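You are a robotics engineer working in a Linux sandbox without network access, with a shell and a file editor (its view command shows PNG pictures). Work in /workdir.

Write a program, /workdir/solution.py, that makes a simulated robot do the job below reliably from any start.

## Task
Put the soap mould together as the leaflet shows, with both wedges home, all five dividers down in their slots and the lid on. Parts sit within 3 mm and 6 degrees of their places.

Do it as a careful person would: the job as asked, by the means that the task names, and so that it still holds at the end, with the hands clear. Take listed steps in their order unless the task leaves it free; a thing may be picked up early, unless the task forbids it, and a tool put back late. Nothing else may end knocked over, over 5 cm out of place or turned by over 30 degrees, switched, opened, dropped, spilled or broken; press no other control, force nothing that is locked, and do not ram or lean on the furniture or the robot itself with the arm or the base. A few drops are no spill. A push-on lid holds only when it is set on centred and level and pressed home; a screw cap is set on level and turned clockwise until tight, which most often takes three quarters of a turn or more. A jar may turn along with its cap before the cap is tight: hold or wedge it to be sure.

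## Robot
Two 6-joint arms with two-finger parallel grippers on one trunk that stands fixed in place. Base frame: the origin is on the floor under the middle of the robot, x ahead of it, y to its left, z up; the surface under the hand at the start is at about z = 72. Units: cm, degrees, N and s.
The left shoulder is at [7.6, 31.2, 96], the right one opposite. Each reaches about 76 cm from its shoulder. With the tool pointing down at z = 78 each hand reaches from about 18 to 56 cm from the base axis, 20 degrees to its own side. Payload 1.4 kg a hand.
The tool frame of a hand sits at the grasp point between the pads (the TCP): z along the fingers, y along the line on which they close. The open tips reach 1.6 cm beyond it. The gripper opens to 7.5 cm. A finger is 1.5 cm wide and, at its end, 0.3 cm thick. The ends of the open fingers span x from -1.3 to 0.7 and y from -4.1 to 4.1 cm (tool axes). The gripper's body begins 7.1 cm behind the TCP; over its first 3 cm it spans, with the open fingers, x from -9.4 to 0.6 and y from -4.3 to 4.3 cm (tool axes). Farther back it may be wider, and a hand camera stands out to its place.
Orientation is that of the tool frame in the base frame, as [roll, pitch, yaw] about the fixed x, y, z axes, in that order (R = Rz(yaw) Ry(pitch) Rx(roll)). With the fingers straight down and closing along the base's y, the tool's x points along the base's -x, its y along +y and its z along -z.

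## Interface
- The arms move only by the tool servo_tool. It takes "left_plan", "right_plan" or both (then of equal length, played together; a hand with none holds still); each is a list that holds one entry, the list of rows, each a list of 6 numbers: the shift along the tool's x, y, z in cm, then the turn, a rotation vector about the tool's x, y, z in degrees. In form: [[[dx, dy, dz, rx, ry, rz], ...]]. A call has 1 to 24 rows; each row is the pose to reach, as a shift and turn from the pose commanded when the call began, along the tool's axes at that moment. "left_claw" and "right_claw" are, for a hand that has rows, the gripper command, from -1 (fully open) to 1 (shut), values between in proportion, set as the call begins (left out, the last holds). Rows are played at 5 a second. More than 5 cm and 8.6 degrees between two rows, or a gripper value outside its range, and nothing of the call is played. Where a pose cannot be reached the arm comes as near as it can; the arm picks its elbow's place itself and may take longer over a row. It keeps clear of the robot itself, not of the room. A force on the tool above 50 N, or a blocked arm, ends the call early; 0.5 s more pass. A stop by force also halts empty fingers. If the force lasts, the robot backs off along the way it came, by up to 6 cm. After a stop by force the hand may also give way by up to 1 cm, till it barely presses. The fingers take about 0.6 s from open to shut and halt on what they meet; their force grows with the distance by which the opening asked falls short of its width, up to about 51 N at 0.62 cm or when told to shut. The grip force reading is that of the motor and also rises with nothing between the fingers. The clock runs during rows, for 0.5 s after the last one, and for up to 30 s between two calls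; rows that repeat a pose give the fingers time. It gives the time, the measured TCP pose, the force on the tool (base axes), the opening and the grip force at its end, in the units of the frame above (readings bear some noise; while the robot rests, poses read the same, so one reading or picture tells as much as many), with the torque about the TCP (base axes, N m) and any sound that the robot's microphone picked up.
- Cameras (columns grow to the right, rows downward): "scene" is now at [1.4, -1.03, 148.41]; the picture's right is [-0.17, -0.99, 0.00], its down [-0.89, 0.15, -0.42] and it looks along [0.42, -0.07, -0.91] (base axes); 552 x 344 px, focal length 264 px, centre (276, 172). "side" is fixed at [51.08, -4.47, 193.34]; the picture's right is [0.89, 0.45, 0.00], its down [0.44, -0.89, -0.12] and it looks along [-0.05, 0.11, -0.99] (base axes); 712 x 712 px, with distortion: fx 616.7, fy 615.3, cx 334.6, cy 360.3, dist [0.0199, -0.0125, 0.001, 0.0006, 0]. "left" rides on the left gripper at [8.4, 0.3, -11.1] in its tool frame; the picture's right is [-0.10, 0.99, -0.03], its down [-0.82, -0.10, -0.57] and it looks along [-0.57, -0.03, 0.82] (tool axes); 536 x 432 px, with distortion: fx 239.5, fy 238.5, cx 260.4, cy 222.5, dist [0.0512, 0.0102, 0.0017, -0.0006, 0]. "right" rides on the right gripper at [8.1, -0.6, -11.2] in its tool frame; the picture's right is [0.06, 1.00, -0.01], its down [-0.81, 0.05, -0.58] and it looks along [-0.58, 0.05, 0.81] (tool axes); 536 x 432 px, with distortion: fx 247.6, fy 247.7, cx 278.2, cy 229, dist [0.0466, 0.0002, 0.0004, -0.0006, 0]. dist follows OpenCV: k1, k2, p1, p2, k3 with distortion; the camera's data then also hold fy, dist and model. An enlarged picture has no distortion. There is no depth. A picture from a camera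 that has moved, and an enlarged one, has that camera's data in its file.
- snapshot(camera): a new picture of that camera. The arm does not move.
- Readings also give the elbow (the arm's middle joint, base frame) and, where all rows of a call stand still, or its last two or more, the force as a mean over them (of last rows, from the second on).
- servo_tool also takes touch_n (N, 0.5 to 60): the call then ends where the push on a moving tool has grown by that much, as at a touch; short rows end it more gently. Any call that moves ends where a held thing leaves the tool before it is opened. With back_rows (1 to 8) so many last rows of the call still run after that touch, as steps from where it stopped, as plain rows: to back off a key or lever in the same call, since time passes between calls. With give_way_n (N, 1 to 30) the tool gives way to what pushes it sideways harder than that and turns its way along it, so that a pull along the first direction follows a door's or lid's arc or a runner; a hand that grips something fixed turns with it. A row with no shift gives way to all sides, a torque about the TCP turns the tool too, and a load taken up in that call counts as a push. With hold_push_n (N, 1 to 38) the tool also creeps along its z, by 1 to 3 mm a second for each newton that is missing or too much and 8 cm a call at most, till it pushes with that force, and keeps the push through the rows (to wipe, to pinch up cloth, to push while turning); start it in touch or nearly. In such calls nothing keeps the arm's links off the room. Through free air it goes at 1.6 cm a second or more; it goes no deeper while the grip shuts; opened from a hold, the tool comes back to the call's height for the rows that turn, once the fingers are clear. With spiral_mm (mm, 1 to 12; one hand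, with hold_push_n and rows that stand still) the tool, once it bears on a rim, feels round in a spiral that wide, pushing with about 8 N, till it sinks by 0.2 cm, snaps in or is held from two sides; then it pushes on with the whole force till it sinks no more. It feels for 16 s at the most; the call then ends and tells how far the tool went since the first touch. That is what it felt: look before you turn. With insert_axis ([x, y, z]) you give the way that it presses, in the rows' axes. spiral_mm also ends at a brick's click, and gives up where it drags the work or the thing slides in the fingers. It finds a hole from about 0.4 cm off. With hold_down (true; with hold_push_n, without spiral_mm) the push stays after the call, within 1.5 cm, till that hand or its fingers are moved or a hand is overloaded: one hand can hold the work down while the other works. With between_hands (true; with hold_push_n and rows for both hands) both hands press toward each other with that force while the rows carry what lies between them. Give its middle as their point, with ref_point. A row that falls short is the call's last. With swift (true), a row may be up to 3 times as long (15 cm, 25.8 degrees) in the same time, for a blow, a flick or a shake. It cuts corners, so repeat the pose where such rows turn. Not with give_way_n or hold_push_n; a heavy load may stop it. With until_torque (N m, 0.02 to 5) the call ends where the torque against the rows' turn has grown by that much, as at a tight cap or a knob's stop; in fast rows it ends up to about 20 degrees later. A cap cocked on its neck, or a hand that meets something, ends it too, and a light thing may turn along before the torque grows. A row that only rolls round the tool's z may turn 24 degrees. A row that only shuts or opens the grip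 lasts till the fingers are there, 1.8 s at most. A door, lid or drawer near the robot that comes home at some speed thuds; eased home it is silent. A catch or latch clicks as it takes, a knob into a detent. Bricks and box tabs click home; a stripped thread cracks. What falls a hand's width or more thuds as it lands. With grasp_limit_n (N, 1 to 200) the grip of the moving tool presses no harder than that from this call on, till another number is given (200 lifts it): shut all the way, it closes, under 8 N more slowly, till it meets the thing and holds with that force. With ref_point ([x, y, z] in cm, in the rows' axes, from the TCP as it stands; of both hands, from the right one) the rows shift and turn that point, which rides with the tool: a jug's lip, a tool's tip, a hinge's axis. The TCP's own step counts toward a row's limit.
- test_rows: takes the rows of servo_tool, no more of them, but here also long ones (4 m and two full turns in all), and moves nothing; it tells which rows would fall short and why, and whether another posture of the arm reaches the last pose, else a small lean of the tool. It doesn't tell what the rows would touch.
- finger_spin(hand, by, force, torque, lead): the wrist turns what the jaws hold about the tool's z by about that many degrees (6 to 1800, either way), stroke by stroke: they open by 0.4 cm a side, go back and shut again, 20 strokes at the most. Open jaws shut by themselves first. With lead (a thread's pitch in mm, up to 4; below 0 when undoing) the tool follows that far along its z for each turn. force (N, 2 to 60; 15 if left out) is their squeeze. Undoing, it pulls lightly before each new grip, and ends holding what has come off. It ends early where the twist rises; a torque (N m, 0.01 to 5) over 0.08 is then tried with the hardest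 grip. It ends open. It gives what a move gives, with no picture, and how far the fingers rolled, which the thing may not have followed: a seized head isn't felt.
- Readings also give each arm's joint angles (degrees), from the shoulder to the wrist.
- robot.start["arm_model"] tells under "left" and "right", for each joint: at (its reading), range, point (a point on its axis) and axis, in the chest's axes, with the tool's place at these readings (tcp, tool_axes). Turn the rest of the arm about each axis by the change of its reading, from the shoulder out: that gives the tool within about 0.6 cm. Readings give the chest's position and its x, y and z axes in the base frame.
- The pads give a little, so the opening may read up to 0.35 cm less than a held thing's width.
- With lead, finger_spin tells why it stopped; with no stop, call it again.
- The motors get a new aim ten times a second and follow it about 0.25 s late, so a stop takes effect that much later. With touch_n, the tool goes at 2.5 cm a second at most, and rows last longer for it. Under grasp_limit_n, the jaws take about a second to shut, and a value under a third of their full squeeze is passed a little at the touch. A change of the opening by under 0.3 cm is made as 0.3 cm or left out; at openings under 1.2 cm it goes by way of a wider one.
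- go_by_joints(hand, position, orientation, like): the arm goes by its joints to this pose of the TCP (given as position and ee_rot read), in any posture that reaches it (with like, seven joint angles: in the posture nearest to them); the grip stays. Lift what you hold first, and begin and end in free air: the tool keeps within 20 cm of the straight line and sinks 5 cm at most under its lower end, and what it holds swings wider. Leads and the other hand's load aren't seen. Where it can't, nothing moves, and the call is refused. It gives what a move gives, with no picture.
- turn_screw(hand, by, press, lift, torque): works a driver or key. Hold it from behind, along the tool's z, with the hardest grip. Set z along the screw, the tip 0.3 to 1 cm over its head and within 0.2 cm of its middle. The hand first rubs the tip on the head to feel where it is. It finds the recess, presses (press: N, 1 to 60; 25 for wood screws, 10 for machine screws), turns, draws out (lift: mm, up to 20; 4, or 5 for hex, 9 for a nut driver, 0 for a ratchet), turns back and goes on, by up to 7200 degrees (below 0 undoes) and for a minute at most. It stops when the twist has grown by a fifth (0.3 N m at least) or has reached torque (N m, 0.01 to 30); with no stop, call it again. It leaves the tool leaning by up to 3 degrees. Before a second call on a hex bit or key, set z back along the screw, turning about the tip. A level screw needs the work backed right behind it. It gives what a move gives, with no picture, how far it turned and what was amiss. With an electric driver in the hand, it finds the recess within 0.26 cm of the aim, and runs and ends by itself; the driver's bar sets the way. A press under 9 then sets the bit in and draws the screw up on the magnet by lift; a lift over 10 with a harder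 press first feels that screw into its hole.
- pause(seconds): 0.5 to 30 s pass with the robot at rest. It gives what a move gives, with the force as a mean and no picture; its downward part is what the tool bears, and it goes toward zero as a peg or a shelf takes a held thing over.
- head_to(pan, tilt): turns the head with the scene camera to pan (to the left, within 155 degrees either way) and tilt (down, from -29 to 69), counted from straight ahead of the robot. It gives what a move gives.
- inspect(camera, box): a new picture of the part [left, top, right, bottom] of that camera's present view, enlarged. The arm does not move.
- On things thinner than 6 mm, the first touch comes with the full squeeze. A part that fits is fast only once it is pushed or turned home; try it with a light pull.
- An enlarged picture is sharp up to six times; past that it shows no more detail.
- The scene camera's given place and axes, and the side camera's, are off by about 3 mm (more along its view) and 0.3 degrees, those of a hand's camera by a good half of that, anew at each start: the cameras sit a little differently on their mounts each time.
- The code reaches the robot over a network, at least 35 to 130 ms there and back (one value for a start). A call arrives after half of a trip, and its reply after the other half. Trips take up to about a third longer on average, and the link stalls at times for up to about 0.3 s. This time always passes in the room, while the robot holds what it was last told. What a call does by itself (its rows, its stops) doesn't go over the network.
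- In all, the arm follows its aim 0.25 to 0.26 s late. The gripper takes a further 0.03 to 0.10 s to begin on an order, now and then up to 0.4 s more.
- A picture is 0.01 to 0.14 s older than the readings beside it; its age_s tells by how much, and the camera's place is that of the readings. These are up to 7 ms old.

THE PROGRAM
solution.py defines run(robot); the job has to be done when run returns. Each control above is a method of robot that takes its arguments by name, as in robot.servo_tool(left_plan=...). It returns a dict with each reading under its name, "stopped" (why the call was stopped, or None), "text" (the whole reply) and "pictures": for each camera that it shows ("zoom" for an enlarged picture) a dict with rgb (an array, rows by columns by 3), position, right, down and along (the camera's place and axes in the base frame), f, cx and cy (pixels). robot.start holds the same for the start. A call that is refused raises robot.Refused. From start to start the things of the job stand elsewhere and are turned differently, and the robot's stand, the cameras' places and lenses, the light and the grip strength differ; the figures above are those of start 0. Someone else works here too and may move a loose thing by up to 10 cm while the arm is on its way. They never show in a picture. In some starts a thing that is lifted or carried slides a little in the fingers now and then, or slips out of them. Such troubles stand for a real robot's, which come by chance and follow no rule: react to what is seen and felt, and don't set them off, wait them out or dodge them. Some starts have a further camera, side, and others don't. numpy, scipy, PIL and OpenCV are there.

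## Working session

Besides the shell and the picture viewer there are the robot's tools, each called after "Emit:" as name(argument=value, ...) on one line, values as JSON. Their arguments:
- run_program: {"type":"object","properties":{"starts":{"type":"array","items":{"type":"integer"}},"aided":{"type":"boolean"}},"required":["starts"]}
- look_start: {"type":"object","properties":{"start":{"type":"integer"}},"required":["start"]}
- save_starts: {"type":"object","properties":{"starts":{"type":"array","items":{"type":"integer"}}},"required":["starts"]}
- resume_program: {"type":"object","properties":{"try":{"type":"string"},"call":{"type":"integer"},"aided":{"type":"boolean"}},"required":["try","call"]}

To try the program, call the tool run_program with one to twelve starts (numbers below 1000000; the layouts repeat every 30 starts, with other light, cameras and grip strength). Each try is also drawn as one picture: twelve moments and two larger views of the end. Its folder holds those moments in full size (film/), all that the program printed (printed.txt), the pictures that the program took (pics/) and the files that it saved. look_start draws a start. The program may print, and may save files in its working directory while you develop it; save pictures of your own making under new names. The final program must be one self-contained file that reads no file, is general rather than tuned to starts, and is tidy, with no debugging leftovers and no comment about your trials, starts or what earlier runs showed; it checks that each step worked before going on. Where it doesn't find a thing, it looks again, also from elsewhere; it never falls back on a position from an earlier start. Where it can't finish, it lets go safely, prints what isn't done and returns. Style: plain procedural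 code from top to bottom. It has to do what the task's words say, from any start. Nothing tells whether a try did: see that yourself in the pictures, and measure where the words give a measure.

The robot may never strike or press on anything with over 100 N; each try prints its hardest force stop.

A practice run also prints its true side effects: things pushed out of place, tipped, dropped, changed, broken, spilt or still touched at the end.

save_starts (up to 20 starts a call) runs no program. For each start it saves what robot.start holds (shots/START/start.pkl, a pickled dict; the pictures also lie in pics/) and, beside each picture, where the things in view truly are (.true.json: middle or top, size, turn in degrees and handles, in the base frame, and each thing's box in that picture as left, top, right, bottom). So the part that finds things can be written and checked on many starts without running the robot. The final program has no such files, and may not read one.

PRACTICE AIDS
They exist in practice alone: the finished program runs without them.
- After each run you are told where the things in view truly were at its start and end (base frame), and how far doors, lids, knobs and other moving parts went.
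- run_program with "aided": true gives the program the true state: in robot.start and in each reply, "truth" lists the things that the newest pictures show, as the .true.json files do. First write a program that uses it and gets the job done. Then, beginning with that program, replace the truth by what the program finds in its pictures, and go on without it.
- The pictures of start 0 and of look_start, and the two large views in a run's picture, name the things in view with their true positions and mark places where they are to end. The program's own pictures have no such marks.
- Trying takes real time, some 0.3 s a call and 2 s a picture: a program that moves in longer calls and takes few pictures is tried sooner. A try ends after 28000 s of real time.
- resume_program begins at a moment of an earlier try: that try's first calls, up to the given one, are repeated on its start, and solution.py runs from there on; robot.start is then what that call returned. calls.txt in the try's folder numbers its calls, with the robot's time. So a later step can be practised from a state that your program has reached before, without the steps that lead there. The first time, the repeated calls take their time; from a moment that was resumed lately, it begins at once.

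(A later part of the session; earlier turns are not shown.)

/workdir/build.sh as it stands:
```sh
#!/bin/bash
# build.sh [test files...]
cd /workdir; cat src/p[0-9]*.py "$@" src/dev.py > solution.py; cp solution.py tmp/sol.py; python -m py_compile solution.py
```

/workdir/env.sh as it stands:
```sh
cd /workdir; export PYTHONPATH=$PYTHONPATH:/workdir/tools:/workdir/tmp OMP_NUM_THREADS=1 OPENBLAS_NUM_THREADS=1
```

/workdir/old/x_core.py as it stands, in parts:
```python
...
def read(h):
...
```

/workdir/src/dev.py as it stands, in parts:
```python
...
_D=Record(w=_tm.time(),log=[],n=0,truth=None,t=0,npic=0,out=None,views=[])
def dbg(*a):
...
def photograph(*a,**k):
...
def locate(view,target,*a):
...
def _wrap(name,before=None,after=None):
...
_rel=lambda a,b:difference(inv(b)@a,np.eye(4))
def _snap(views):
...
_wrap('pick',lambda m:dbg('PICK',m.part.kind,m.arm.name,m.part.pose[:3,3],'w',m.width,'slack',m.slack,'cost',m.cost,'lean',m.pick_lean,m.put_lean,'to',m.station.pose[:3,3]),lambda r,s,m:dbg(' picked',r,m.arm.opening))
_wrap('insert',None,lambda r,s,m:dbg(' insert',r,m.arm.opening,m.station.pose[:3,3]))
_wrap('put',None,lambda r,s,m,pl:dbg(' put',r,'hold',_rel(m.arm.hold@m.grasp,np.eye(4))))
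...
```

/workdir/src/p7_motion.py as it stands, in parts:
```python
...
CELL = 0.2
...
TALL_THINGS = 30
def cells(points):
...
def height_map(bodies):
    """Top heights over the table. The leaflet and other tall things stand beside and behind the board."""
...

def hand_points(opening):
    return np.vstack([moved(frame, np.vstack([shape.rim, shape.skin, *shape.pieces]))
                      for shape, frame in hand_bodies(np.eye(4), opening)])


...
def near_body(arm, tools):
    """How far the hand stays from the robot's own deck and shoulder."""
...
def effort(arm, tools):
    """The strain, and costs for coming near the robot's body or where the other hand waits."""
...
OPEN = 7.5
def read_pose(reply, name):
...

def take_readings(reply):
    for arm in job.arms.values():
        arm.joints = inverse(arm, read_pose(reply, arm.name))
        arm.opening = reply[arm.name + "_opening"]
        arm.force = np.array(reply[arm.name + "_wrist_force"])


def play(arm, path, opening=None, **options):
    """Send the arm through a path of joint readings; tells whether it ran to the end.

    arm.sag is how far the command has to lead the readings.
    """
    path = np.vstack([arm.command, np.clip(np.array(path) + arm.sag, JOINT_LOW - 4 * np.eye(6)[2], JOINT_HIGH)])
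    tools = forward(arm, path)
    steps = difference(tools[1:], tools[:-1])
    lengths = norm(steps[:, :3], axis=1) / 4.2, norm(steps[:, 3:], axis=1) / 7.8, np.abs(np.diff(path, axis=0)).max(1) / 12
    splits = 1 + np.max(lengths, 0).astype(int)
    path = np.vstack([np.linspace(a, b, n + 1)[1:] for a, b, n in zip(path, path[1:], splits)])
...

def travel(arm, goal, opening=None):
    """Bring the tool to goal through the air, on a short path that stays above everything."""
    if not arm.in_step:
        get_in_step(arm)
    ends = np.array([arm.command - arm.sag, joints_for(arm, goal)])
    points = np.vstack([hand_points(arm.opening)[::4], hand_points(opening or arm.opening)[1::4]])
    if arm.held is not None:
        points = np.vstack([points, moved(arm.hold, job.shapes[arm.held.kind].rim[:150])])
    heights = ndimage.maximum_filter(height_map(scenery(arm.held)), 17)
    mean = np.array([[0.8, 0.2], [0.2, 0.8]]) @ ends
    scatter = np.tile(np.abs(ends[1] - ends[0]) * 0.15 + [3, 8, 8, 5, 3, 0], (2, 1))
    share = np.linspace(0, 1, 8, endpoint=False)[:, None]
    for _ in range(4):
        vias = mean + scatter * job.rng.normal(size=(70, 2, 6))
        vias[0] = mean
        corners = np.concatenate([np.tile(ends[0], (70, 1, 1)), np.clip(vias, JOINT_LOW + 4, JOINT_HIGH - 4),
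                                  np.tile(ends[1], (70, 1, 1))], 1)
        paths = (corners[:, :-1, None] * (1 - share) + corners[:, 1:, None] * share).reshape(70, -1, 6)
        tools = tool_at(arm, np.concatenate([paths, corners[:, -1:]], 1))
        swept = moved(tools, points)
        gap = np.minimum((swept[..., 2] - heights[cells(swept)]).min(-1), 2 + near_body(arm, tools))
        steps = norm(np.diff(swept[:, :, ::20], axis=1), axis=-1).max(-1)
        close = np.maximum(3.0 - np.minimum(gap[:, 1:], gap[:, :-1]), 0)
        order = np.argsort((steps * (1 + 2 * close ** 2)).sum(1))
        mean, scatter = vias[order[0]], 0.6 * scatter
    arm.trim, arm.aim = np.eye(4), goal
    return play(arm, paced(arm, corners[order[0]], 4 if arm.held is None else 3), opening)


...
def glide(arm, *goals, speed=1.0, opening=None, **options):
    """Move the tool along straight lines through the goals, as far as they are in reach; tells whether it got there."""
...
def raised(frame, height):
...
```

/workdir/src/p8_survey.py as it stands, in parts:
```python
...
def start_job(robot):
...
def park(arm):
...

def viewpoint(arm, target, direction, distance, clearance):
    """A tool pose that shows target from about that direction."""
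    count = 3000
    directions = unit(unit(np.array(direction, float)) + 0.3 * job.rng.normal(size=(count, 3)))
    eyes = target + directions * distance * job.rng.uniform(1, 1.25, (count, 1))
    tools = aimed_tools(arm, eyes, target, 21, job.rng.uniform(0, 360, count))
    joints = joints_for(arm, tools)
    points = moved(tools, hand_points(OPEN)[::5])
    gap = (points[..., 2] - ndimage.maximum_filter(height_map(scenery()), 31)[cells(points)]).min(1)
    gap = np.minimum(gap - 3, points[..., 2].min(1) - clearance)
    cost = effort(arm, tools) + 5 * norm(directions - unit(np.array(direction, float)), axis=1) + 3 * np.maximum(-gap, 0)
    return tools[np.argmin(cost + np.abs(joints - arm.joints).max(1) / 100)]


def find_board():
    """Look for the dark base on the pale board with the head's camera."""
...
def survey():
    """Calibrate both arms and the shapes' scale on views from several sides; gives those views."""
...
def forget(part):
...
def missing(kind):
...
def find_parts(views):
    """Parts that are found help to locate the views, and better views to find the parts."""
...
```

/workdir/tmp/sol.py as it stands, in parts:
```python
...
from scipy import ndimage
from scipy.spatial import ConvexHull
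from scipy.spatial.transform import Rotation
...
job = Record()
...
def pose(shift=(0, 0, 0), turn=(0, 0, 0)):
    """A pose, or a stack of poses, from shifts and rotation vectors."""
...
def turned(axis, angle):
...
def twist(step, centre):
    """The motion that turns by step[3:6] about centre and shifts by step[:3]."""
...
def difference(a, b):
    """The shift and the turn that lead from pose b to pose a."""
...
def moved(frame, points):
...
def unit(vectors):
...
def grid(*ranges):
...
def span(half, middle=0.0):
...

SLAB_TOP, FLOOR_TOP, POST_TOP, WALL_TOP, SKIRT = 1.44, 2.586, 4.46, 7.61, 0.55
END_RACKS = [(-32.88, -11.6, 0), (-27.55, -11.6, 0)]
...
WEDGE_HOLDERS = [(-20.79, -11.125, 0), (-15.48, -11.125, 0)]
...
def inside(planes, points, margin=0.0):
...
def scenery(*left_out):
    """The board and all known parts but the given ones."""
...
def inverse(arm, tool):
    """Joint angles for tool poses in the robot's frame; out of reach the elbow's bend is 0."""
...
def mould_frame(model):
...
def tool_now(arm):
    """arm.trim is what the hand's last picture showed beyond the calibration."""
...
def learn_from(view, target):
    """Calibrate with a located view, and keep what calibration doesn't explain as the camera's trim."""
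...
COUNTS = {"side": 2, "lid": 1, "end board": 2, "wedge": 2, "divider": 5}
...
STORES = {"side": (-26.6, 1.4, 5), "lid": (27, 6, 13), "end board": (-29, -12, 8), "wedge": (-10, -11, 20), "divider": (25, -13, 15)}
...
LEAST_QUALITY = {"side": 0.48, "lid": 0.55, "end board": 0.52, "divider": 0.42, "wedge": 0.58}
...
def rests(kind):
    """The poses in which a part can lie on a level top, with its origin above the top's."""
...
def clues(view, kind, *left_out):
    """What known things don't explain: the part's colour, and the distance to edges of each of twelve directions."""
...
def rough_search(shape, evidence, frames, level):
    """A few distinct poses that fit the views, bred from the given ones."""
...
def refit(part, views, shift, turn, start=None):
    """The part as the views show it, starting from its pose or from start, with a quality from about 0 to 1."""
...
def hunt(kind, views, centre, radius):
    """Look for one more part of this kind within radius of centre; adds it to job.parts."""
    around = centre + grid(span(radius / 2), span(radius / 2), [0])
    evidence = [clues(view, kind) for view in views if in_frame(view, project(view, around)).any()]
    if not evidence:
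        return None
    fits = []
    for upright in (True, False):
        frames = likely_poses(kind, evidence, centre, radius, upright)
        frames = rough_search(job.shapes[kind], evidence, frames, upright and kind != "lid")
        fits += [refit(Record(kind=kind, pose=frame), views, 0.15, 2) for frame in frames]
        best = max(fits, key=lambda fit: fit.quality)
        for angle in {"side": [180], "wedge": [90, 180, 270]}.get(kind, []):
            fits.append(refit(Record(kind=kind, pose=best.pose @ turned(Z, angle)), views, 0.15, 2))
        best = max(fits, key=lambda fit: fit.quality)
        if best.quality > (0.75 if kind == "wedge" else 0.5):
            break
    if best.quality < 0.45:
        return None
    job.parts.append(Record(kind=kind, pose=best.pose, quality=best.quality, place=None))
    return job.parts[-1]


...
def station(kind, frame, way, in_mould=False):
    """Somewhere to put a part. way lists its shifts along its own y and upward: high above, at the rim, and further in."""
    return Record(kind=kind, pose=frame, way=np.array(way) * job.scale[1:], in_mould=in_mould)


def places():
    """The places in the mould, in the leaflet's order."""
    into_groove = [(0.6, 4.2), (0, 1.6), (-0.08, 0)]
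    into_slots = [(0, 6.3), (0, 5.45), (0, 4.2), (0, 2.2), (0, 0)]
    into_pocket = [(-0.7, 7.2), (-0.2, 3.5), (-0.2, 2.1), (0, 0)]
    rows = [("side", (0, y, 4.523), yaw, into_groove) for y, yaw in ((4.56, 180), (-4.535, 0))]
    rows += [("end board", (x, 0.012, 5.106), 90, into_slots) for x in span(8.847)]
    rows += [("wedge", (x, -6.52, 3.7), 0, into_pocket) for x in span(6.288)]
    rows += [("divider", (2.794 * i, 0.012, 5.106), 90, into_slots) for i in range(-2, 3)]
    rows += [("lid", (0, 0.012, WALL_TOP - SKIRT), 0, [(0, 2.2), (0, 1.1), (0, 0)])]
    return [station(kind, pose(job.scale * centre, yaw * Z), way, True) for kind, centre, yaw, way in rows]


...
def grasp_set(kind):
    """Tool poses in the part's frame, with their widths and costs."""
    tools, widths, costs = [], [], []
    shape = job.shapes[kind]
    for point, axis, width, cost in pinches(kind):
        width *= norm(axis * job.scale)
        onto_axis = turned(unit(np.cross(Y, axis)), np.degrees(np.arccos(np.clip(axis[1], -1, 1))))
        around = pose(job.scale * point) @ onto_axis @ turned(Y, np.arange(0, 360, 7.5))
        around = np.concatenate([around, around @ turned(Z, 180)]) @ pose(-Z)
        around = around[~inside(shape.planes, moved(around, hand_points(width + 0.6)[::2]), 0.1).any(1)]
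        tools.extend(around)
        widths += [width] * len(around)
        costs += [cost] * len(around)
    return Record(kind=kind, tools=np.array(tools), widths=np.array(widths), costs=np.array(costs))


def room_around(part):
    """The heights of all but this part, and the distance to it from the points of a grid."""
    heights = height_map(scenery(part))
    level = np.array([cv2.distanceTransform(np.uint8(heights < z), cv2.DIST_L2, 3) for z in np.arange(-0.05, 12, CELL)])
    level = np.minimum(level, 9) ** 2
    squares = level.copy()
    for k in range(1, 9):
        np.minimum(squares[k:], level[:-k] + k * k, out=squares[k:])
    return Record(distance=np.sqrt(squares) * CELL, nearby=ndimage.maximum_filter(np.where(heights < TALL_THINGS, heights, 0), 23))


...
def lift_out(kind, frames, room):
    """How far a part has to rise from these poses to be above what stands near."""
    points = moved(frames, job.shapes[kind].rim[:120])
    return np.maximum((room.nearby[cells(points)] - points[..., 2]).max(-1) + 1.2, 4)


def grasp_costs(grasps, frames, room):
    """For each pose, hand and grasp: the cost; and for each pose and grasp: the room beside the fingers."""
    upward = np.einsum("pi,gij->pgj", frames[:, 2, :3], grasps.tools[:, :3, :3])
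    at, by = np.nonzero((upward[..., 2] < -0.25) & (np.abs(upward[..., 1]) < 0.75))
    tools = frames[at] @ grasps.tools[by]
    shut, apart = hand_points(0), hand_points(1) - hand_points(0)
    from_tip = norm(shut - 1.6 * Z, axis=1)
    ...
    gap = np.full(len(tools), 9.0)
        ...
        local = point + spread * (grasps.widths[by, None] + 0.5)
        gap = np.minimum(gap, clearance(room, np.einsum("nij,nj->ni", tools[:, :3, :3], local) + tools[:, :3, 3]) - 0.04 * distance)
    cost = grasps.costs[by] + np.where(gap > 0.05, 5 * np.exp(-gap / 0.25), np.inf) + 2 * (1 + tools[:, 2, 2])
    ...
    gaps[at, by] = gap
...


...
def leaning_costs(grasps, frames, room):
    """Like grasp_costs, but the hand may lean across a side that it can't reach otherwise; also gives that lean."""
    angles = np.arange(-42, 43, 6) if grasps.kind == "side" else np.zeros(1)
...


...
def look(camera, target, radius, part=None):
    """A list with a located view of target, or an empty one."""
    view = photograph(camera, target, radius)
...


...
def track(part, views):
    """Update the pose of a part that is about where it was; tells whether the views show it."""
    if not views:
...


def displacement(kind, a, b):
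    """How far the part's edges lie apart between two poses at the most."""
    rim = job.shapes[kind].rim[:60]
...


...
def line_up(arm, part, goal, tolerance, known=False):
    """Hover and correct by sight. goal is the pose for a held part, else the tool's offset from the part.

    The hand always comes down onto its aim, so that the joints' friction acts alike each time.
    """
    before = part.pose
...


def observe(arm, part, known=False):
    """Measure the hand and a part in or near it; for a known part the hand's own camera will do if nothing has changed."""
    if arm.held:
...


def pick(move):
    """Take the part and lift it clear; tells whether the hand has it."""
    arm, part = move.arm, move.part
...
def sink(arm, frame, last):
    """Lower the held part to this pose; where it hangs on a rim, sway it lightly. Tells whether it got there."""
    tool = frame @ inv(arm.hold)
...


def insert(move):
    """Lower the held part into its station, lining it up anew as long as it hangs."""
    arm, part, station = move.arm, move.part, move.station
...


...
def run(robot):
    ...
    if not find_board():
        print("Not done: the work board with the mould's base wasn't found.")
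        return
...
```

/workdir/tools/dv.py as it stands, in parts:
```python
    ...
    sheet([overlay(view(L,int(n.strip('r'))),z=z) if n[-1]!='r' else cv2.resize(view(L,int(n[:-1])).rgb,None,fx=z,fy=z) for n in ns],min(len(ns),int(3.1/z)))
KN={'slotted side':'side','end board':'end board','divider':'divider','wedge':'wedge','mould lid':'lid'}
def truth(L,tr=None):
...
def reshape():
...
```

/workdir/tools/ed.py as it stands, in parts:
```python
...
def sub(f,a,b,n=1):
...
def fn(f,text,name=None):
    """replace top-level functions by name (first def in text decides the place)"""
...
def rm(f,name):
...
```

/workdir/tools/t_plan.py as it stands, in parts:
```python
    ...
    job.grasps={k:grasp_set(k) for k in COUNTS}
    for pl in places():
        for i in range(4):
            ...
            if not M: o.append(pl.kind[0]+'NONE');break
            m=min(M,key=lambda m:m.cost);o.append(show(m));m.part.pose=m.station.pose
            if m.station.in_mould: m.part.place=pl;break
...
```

View /workdir/tmp/a.png

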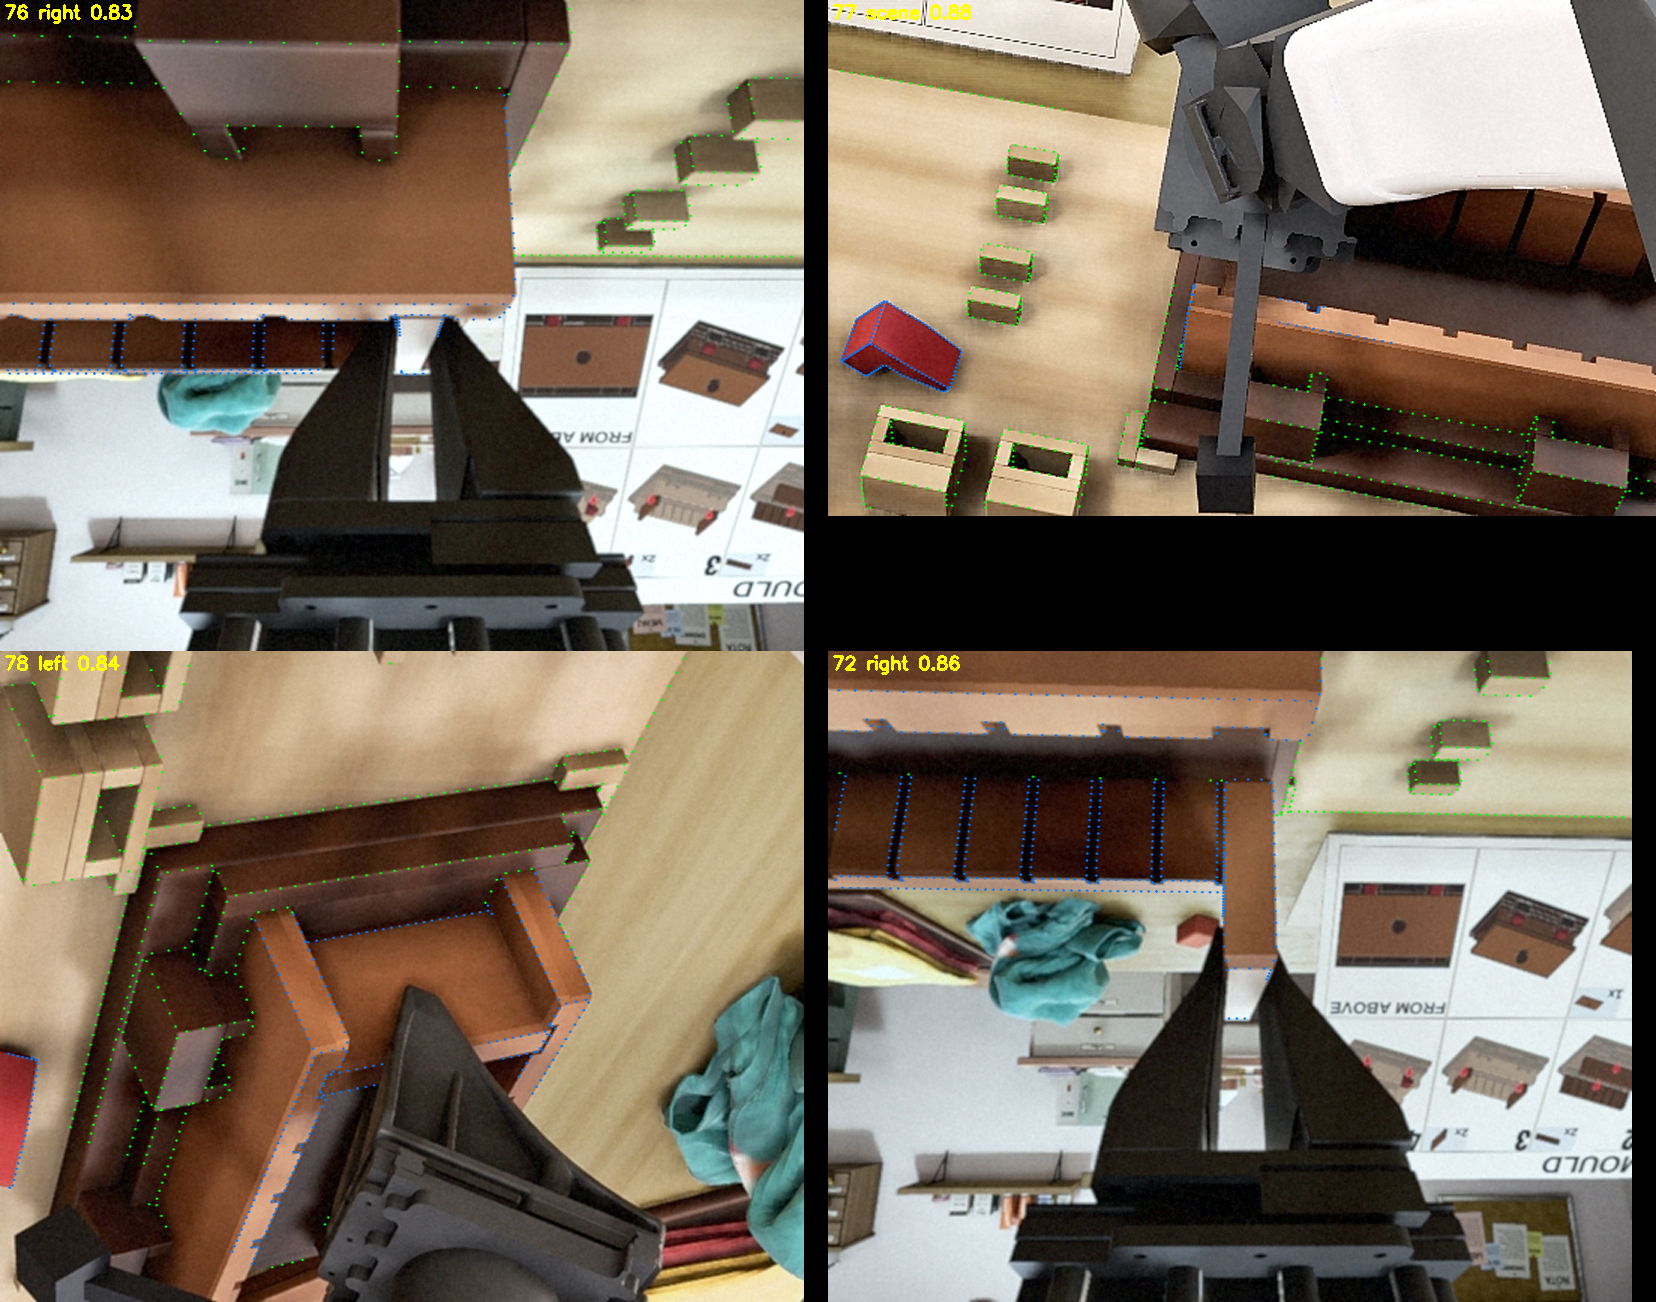

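```bash
. /workdir/env.sh; cd /workdir; grep -h "picked True 0" runs/015_*/dbg.txt | cut -d']' -f2 | sort | uniq -c; mkdir -p bak; cp -r src bak/src_015; cat > src/p9a_planning.py <<'E'
# ---------------------------------------------------------------- places and grasps

SYMMETRIES = {"side": [0 * X, Y], "end board": [0 * X, X, Y, Z], "divider": [0 * X, X, Y, Z], "wedge": [0 * X], "lid": [0 * X, Z]}


def station(kind, frame, way, in_mould=False):
    """Somewhere to put a part. way lists its shifts along its own y and upward: high above, at the rim, and further in."""
    return Record(kind=kind, pose=frame, way=np.array(way) * job.scale[1:], in_mould=in_mould, next_grasp=None, tries=0, part=None)


def make_places():
    """The places in the mould, in the leaflet's order."""
    into_groove = [(0.6, 4.1), (0, 1.55), (-0.08, 0)]
    into_slots = [(0, 6.2), (0, 5.4), (0, 4.1), (0, 2.1), (0, 0)]
    into_pocket = [(-0.7, 7.2), (-0.2, 3.5), (-0.2, 2.1), (0, 0)]
    rows = [("side", (0, y, 4.6), yaw, into_groove) for y, yaw in ((4.56, 180), (-4.535, 0))]
    rows += [("end board", (x, 0.012, 5.19), 90, into_slots) for x in span(8.847)]
    rows += [("wedge", (x, -6.52, 3.71), 0, into_pocket) for x in span(6.288)]
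    rows += [("divider", (2.794 * i, 0.012, 5.24), 90, into_slots) for i in range(-2, 3)]
    rows += [("lid", (0, 0.012, 6.97), 0, [(0, 2.3), (0, 1.2), (0, 0)])]
    return [station(kind, pose(job.scale * centre, yaw * Z), way, True) for kind, centre, yaw, way in rows]


def seats(place):
    """The poses that fill a place; those of a plate follow the slots of the two sides as they have come to lie."""
    frame = place.pose
    sides = sorted((part.pose[:2, 3] for part in job.parts if part.kind == "side" and part.place), key=lambda middle: middle[1])
    if place.kind in ("end board", "divider") and len(sides) == 2:
        near, far = np.clip(np.array(sides)[:, 0], -0.1, 0.1)
        frame = twist([(near + far) / 2, 0, 0, 0, 0, np.degrees((near - far) / 8.3)], frame[:3, 3]) @ frame
    return frame @ pose(turn=180 * np.array(SYMMETRIES[place.kind]))


def misfit(part, place):
    """How far the part's top is beside its seat, how far the part stands proud of it, and by how much it is turned."""
    rim, frames = job.shapes[part.kind].rim, seats(place)
    frame = frames[displacement(part.kind, part.pose, frames).argmin()]
    there = moved(frame, rim)
    off = moved(part.pose, rim) - there
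    top = there[:, 2] > there[:, 2].max() - 0.5
    return norm(off[top, :2].mean(0)), max(abs(off[:, 2].mean()), off[:, 2].max() - 0.15), norm(difference(part.pose, frame)[3:])


def is_seated(part, place, limits=(0.33, 0.24, 5.5)):
    return part.kind == place.kind and np.less(misfit(part, place), limits).all()


def pinches(kind):
    """Where a part can be pinched: point, closing axis, width, cost, and the rough way of the fingers, if it matters."""
    if kind == "lid":
        return ([((0, 0, 2.3), turned(Z, yaw)[:3, 0], 2.7, 0, -Z) for yaw in range(0, 180, 15)]
                + [((x, 4.2 * s, 0.68), Z, 1.365, 4, -s * Y) for x in (-4, 0, 4) for s in (-1, 1)])
    if kind == "wedge":
        rows = ([((0, y, z), X, 2.28, 3 * (z - 1.55)) for y in (-0.5, 0, 0.5) for z in (1.55, 1.75, 1.95)]
                + [((x, 0, z), Y, 2.56, 3 * (z - 1.55) + abs(x)) for x in (-0.5, 0, 0.5) for z in (1.55, 1.75, 1.95)]
                + [((x, 0.9, 0), Z, 4.52, 3) for x in span(0.4)] + [((x, -0.6, 1.55), Z, 1.43, 3) for x in span(0.4)]
                + [((x, 0.81, -0.1), Y, 0.94, 3) for x in span(0.4)] + [((0, 0.8, z), X, 2.28, 1) for z in (-1, 0.3)])
        return [(*row, 0 * Z) for row in rows]
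    length, width, half, spots = {"side": (10.63, 1.344, 3.083, (-7, -4.2, -1.4, 1.4, 4.2, 7)),
                                  "end board": (4.29, 1.152, 2.52, (-1.5, 0, 1.5)), "divider": (4.3, 0.28, 2.52, (-1.5, 0, 1.5))}[kind]
    rows = []
    for s in (-1, 1):
        rows.append(((s * (length - 2), 0, 0), Y, width, length / 2, -s * X))
        for x in spots:
            cost = 1.2 * abs(x) / max(spots)
            rows += [((x, 0, s * (half - depth)), Y, width, cost + 3 * (2.5 - depth), -s * Z) for depth in (2.5, 1.3)]
            rows += [((x + np.sign(x), s * (0.6 - width / 2 + short), 0), Z, 2 * half, cost + 3 + 3 * short, -s * Y)
                     for short in (-1, 0.15, 0.45)]
    return rows


def grasp_set(kind):
    """Tool poses in the part's frame, with their widths and costs."""
    tools, widths, costs = [], [], []
    shape = job.shapes[kind]
    low, high = shape.rim.min(0) - 0.1, shape.rim.max(0) + 0.1
    for point, axis, width, cost, inward in pinches(kind):
        width *= norm(axis * job.scale)
        onto_axis = turned(unit(np.cross(Y, axis)), np.degrees(np.arccos(np.clip(axis[1], -1, 1))))
        around = pose(job.scale * point) @ onto_axis @ turned(Y, np.arange(0, 360, 7.5))
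        around = np.concatenate([around, around @ turned(Z, 180)]) @ pose(-Z)
        around = around[around[:, :3, 2] @ inward >= 0.3 * norm(inward)]
        points = moved(around, hand_points(width + 0.6)[::2])
        hits = ((points > low) & (points < high)).all(-1)
        hits[hits] = inside(shape.planes, points[hits], 0.1)
        around = around[~hits.any(1)]
        tools.extend(around)
        widths += [width] * len(around)
        costs += [cost] * len(around)
    return Record(kind=kind, tools=np.array(tools), widths=np.array(widths), costs=np.array(costs))


def straddle(tools, widths, angle):
    """Grasps of a side with the hand leaning across it by this angle, and the openings that this takes."""
    half, level = 3.083 * job.scale[2], tools[..., 2, 3] + tools[..., 2, 2]
    bite = half + 0.6 - np.abs(level)
    pivots = np.multiply.outer(np.sign(level) * (half - bite / 2), Z)
    lean = np.radians(abs(angle))
    return pose(pivots, angle * X) @ pose(-pivots) @ tools, (widths + bite * np.sin(lean)) / np.cos(lean)


def tipped(frame, angle):
    """An upright side, tipped about its foot."""
    return twist([0, 0, 0, *frame[:3, 0] * angle], frame[:3, 3] - 3.083 * job.scale[2] * Z) @ frame


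# ---------------------------------------------------------------- planning

REGRASP_COST, HANDOVER_COST = 12, 30


def room_around(part):
    """The heights of all but this part, and the distance to it from the points of a grid."""
    heights = height_map(scenery(part))
    level = np.array([cv2.distanceTransform(np.uint8(heights < z), cv2.DIST_L2, 3) for z in np.arange(-1.25, 12, CELL)])
    level = np.minimum(level, 9) ** 2
    squares = level.copy()
    for k in range(1, 9):
        np.minimum(squares[k:], level[:-k] + k * k, out=squares[k:])
    nearby = ndimage.maximum_filter(np.where(heights < TALL_THINGS, heights, 0), 23)
    return Record(heights=heights, distance=np.sqrt(squares) * CELL, nearby=nearby)


def clearance(room, points):
    level = np.clip((points[..., 2] + 1.3) / CELL, 0, len(room.distance) - 1).astype(int)
    return room.distance[(level, *cells(points))]


def headroom(heights, points):
    return (points[..., 2] - heights[cells(points)]).min(-1)


def lift_out(kind, frames, room):
    """How far a part has to rise from these poses to be above what stands near."""
    return np.maximum(1.2 - headroom(room.nearby, moved(frames, job.shapes[kind].rim[:120])), 4)


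def grasp_costs(grasps, frames, room):
    """For each pose, hand and grasp: the cost, and the room beside the fingers."""
    upward = np.einsum("pi,gij->pgj", frames[:, 2, :3], grasps.tools[:, :3, :3])
    at, by = np.nonzero((upward[..., 2] < -0.25) & (np.abs(upward[..., 1]) < 0.93) & (grasps.widths < OPEN - 0.5))
    tools = frames[at] @ grasps.tools[by]
    shut, apart = hand_points(0), hand_points(1) - hand_points(0)
    from_tip = norm(shut - 1.6 * Z, axis=1)
    chosen = np.random.default_rng(0).random(len(shut)) < 0.08 + np.exp(-from_tip / 1.5)
    gap = np.full(len(tools), 9.0)
    for point, spread, distance in zip(shut[chosen], apart[chosen], from_tip[chosen]):
        local = point + spread * (grasps.widths[by, None] + 0.5)
        gap = np.minimum(gap, clearance(room, np.einsum("nij,nj->ni", tools[:, :3, :3], local) + tools[:, :3, 3]) - 0.04 * distance)
    at, by, tools, gap = (values[gap > 0.05] for values in (at, by, tools, gap))
    cost = grasps.costs[by] + 5 * np.exp(-gap / 0.25) + 2 * (1 + tools[:, 2, 2])
    above = raised(tools, lift_out(grasps.kind, frames, room)[at, None] + 0.5)
    costs, gaps = np.full((2, len(frames), 2, len(grasps.tools)), np.inf)
    for hand, arm in enumerate(job.arms.values()):
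        setbacks = sum(4 * (np.abs(tools - tool) < (0.2, 0.2, 0.2, 1.5)).all((1, 2)) for tool in arm.setbacks)
        costs[at, hand, by] = cost + setbacks + np.maximum(effort(arm, tools), effort(arm, above))
        gaps[at, hand, by] = gap
    return costs, gaps


def leaning_costs(grasps, frames, room):
    """Like grasp_costs, but the hand may lean across a side that it can't reach otherwise; also gives that lean."""
    options = []
    for angle in range(-42, 43, 6) if grasps.kind == "side" else [0]:
        tools, widths = straddle(grasps.tools, grasps.widths, angle)
        widths[(grasps.widths > 2) & (angle != 0)] = OPEN
        costs, gaps = grasp_costs(Record(kind=grasps.kind, tools=tools, widths=widths, costs=grasps.costs), frames, room)
        options.append([costs + abs(angle) / 5 + (angle != 0), gaps, np.full(gaps.shape, angle)])
    options = np.array(options)
    return np.take_along_axis(options, options[:, :1].argmin(0)[None], 0)[0]


def rest_stations(kind, room, steady=True):
    """Where a part can be put down to be taken anew. A wedge or a divider that stands by itself isn't steady."""
    spots = grid((-9, -3, 3, 9), (-13, -17), [0], np.arange(0, 360, 20))
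    lying = rests(kind)[int(steady and kind in ("wedge", "divider")):]
    frames = (pose(spots[:, :3], spots[:, 3:] * Z)[:, None] @ lying).reshape(-1, 4, 4)
    frames = job.rng.permutation(frames[room.nearby[cells(moved(frames, job.shapes[kind].rim[:120]))].max(1) < 0.2])
    stations = [station(kind, frame, [(0, 1.8), (0, 0.6), (0, 0.15)]) for frame in frames[:250 if kind == "wedge" else 100]]
    if kind == "wedge":
        for holder in np.array(WEDGE_HOLDERS):
            if clearance(room, job.scale * (holder + 4 * Z)) > 0.5:
                stations.append(station(kind, pose(job.scale * (holder + (0, -0.81, 2.26))), [(-0.1, 4.3), (-0.1, 3.4), (-0.1, 2.1), (0, 0.2)]))
    return stations


def handover(grasps, picking, onward, room):
    """The best station in the air for passing the part to the other hand, and its cost for each hand and grasp.

    picking and onward are, for each hand and grasp, the costs of getting there and of going on from there.
    """
    rng, count = job.rng, 1500
    middles = moved(inv(mould_frame(job.model)), rng.uniform((32, -14, 0), (52, 14, 0), (count, 3)))
    middles[:, 2] = rng.uniform(11, 22, count)
    frames = pose(middles, Rotation.random(count, rng).as_rotvec(degrees=True))
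    heights = ndimage.maximum_filter(room.heights, 31)
    frames = frames[headroom(heights, moved(frames, job.shapes[grasps.kind].rim[:60])) > 3]
    chosen, holding, hands = [], [], []
    for hand, arm in enumerate(job.arms.values()):
        by = np.concatenate([np.argsort(cost + rng.uniform(0, 12, len(cost)))[:24] for cost in (picking[hand], onward[hand], grasps.costs)])
        tools = frames[:, None] @ grasps.tools[by]
        outward = arm.side * (mould_frame(job.model) @ tools)[..., 1, 2]
        cost = np.maximum(effort(arm, tools), effort(arm, tools @ pose(-7 * Z))) + 8 * np.maximum(outward + 0.4, 0) + tools[..., 2, 3] / 8
        holding.append(np.where(headroom(heights, moved(tools, hand_points(OPEN)[::25])) > 3, cost + grasps.costs[by], np.inf))
        hands.append(np.array([moved(grasps.tools[i], hand_points(grasps.widths[i] + 1.5)) for i in by]))
        chosen.append(by)
    gap = np.array([KDTree(points).query(hands[1][:, ::4], distance_upper_bound=6)[0].min(1) for points in hands[0]])
    both = holding[0][:, :, None] + holding[1][:, None]
    pair = HANDOVER_COST + both.min(0, initial=np.inf) + np.where(gap > 1, 12 * np.exp(-gap / 1.2), np.inf)
    pairs, chosen = np.array([pair, pair.T]), np.array(chosen)
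    to_go = np.take_along_axis(onward, chosen, 1)
    for _ in range(2):
        passing = pairs + to_go[::-1, None]
        to_go = np.minimum(to_go, passing.min(2))
    total = passing + np.take_along_axis(picking, chosen, 1)[..., None]
    hand, give, take = np.unravel_index(total.argmin(), total.shape)
    costs = np.full(picking.shape, np.inf)
    costs[hand, chosen[hand, give]] = passing[hand, give, take]
    meeting = station(grasps.kind, frames[np.argmin(holding[hand][:, give] + holding[1 - hand][:, take])], [(0, 0)])
    meeting.next_grasp, meeting.next_width = (values[chosen[1 - hand, take]] for values in (grasps.tools, grasps.widths))
    return meeting, costs


def plan(part, place):
    """The next move on the part's cheapest way to a place or, with no place, down onto the board; None if there is no way.

    A part that is held keeps its grasp for that move.
    """
    kind, room, grasps, arms = part.kind, room_around(part), job.grasps[part.kind], list(job.arms.values())
    holds = [arm.held is part for arm in arms]
    for arm in itertools.compress(arms, holds):
        grasps = Record(kind=kind, tools=np.array([*grasps.tools, inv(arm.hold)]),
                        widths=np.append(grasps.widths, arm.opening), costs=np.append(grasps.costs, 0))
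    picking, gaps, pick_leans = leaning_costs(grasps, part.pose[None], room)[:, 0]
    if any(holds):
        picking[:] = np.inf
        picking[holds, -1] = 0
    stations, (costs, _, leans) = [], np.zeros((3, 0) + picking.shape)
    if place:
        stations = [station(kind, frame, place.way / job.scale[1:], True) for frame in seats(place)]
        costs, _, leans = leaning_costs(grasps, seats(place), room)
    onward = costs.min(0, initial=np.inf)
    if (picking + onward).min() > REGRASP_COST + 6:
        spare = rest_stations(kind, room, place is not None)
        via = resting = grasp_costs(grasps, np.array([s.pose for s in spare]).reshape(-1, 4, 4), room)[0]
        for _ in range(2 if place else 0):
            via = resting + REGRASP_COST + (resting + onward).min((1, 2), keepdims=True)
            onward = np.minimum(onward, via.min(0, initial=np.inf))
        stations, costs = stations + spare, np.concatenate([costs, via])
    if place and kind != "wedge" and picking.min() < np.inf and (picking + onward).min() > HANDOVER_COST + 20:
        meeting, passing = handover(grasps, picking, onward, room)
        stations, costs = stations + [meeting], np.concatenate([costs, [passing]])
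    total = picking + costs
    if total.min(initial=np.inf) == np.inf:
        return None
    to, hand, by = np.unravel_index(total.argmin(), total.shape)
    return Record(part=part, arm=arms[hand], grasp=grasps.tools[by], width=grasps.widths[by], slack=0.5 + min(gaps[hand, by] * 1.2, 0.9),
                  lift=lift_out(kind, part.pose, room), pick_lean=pick_leans[hand, by], put_lean=leans[to, hand, by] if to < len(leans) else 0,
                  station=stations[to], cost=total.min())


E
cat > src/p9b_handling.py <<'E'
# ---------------------------------------------------------------- keeping track of the parts

def look(camera, target, radius, part=None):
    """A list with a located view of target, or an empty one."""
    view = photograph(camera, target, radius)
    if view is None or not (locate(view, target, 0.45, 0.6, part) or locate(view, target, 1.1, 1.5, part)):
        return []
    learn_from(view, target)
    return [view]


def look_at(part, *cameras):
    radius = 14 if part.kind in ("side", "lid") else 11
    return [view for camera in cameras for view in look(camera, part.pose[:3, 3] - Z, radius, part)]


def displacement(kind, a, b):
    """How far the part's edges lie apart between two poses at the most."""
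    rim = job.shapes[kind].rim[:60]
    return norm(moved(a, rim) - moved(b, rim), axis=-1).max(-1)


def track(part, views):
    """Update the pose of a part that is about where it was; tells whether the views show it."""
    views = [view for view in views if view is not None]
    if not views:
        return False
    best = refit(part, views, 0.2, 2)
    if best.quality < LEAST_QUALITY[part.kind] + 0.15:
        frames = twist(job.rng.normal(size=(4000, 6)) * np.repeat([0.8, 10], 3), part.pose[:3, 3]) @ part.pose
        frames = rough_search(job.shapes[part.kind], [clues(view, part.kind, part) for view in views], frames, False)
        fits = [refit(part, views, 0.15, 2, frame) for frame in frames]
        best = max([best] + [fit for fit in fits if fit.quality > best.quality + 0.05], key=lambda fit: fit.quality)
    if best.quality < LEAST_QUALITY[part.kind]:
        return False
    part.pose, part.quality = best.pose, best.quality
    return True


def observe(arm, part, known=False):
    """Measure the hand and a part in or near it; for a known part the hand's own camera will do if nothing has changed."""
    views = look_at(part, arm.name)
    if arm.held:
        part.pose = tool_now(arm) @ arm.hold
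    if known:
        fit = refit(part, views, 0.1, 0.7)
        if fit.quality > 0.45 and displacement(part.kind, fit.pose, part.pose) < 0.25:
            return True
    if not track(part, views + look_at(part, "scene", other_arm(arm).name)):
        return False
    if arm.held:
        arm.hold = inv(tool_now(arm)) @ part.pose
    return True


def review(views, centre, radius):
    """Follow or forget the parts around centre that the views don't show where they were."""
    for part in job.parts:
        if norm(part.pose[:2, 3] - centre[:2]) > radius or any(arm.held is part for arm in job.arms.values()):
            continue
        fit = refit(part, views, 0.1, 1)
        if fit.count < 60 or (fit.quality > LEAST_QUALITY[part.kind] + 0.1 and displacement(part.kind, fit.pose, part.pose) < 0.5):
            continue
        if not track(part, views):
            forget(part)
        elif part.place and not is_seated(part, part.place, (0.5, 0.4, 7)):
            part.place = None


def search(centre, kind):
    """Take stock around centre, and then further and further away as long as a part of this kind is missing."""
    centre = np.append(np.clip(centre[:2], (-36, -20), (36, 10)), 2)
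    areas = sorted(grid((-28, 0, 28), (-14, 5), [2]), key=lambda area: norm(area - centre))
    for target in [centre] + areas:
        park_both()
        views = [view for camera in ("scene", *job.arms) for view in look(camera, target, 20)]
        arm = job.arms["left" if moved(mould_frame(job.model), target)[0, 1] > 0 else "right"]
        for direction in ((-0.5, -0.4, 1), (0.5, -0.4, 1)):
            travel(arm, viewpoint(arm, target, direction, 28, 13), OPEN)
            views += look(arm.name, target, 20)
        review(views, target, 18)
        for other in COUNTS:
            while missing(other) and hunt(other, views, target, 18):
                pass
        if not missing(kind):
            return


# ---------------------------------------------------------------- picking and putting

TOLERANCES = {"side": (0.1, 0.2, 0.25, 1.5, 0.7, 0.5), "end board": (0.13, 0.08, 0.25, 1, 1, 0.7), "divider": (0.13, 0.06, 0.25, 1, 1, 0.6),
              "wedge": (0.13, 0.13, 0.25, 1.5, 1.5, 1.5), "lid": (0.1, 0.1, 0.25, 1, 0.7, 0.5)}


def grip(arm, opening, force=200):
    play(arm, [arm.command - arm.sag] * 2, opening, grasp_limit_n=force)


def lag(arm):
    return (tool_now(arm) - arm.aim)[:3, 3]


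def rise(arm, goal, speed=1.0):
    """Glide up to goal, making up for friction and for stops when a part settles in the fingers."""
    for _ in range(2):
        if glide(arm, goal, speed=speed):
            break
    if lag(arm)[2] < -0.5:
        glide(arm, raised(arm.aim, min(-lag(arm)[2], 2.5)), speed=speed)


def line_up(arm, part, goal, tolerance, known=False):
    """Hover and correct by sight. goal is the pose for a held part, else the tool's offset from the part.

    The hand always comes down onto its aim, so that the joints' friction acts alike each time.
    """
    before = part.pose
    for attempt in range(6):
        aim = goal @ inv(arm.hold) if arm.held else part.pose @ goal
        if not glide(arm, raised(aim, 1.2), aim, speed=0.7):
            return False
        arm.sag = arm.sag + 0.6 * (arm.command - arm.sag - arm.joints)
        if not observe(arm, part, known or attempt > 0):
            return False
        if displacement(part.kind, part.pose, goal if arm.held else before) > (3 if arm.held else 1):
            return False
        error = inv(goal) @ part.pose if arm.held else inv(part.pose @ goal) @ tool_now(arm)
        if (np.abs(difference(error, np.eye(4))) < np.multiply(tolerance, 1 + 0.15 * attempt)).all():
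            break
    return True


def pick(move):
    """Take the part and lift it clear; tells whether the hand has it."""
    arm, part = move.arm, move.part
    offset, opening = straddle(move.grasp, move.width, move.pick_lean)
    tool, (_, closing, pointing) = part.pose @ offset, (part.pose @ move.grasp)[:3, :3].T
    up = unit(Z - closing[2] * closing) if abs(closing[2]) < 0.9 else -pointing
    hover = (moved(part.pose, job.shapes[part.kind].rim) @ up).max() + 0.8 - (moved(tool, hand_points(opening + 1)) @ up).min()
    by_thin_edges = part.kind == "divider" and move.width > 1
    opening += 1.2 if by_thin_edges else move.slack
    arm.setbacks.append(tool)
    hovering = pose(hover * up) @ tool
    if not (travel(arm, raised(hovering, max(1.2, move.lift - hover)), opening)
            and line_up(arm, part, inv(part.pose) @ hovering, (0.2, 0.12, 0.2, 0.7 if move.width > 4 else 1.5, 1.5, 1.5))):
        return False
    tool = part.pose @ offset
    glide(arm, pose(0.6 * up) @ tool, speed=0.7)
    tool = raised(tool, -np.clip(lag(arm)[2], -0.5, 0.5))
    glide(arm, raised(tool, -0.8 * by_thin_edges), speed=0.5)
    if lag(arm) @ up < 1.2:
        grip(arm, 0, 10)
        if move.pick_lean:
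            shift = (tipped(part.pose, np.clip(move.pick_lean, -12, 12)) @ move.grasp - part.pose @ move.grasp)[:3, 3]
            tool = pose(shift * [1, 1, 0]) @ tool
            glide(arm, tool, speed=0.4)
            rise(arm, raised(tool, 2), 0.4)
        grip(arm, 0, 14 if by_thin_edges else 200)
        if abs(arm.opening - move.width) < min(0.6, 0.6 * move.width):
            arm.held, arm.hold = part, inv(move.grasp)
            rise(arm, pose(move.lift * unit(Z + up * [1, 1, 0] / 2)) @ tool)
            if arm.held:
                arm.setbacks.pop()
                return True
        grip(arm, opening)
    rise(arm, raised(hovering, 2))
    return False


def sink(arm, frame, last):
    """Lower the held part to this pose; where it hangs on a rim, sway it lightly. Tells whether it got there."""
    tool = frame @ inv(arm.hold)
    aim = raised(tool, -0.5 * last)
    axes = np.argsort(TOLERANCES[arm.held.kind][:2])
    if not glide(arm, aim, speed=0.45):
        return False
    for axis in axes:
        height = tool_now(arm)[2, 3] - tool[2, 3]
        if height < (0.2 if last else 0.45):
            return True
        sway = np.outer([0, 0.55, -0.55, 0.35, -0.25, 0.1, 0], [*frame[:3, axis], 0, 0, 0])
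        sway[:, 5] = 0, 1, 1, -1, -1, 0.5, 0
        if not glide(arm, *(twist(sway, frame[:3, 3]) @ raised(tool, height - 0.35)), aim, speed=0.3):
            return False
    return tool_now(arm)[2, 3] - tool[2, 3] < 0.45


def insert(move):
    """Lower the held part into its station, lining it up anew as long as it hangs."""
    arm, part, goal = move.arm, move.part, move.station
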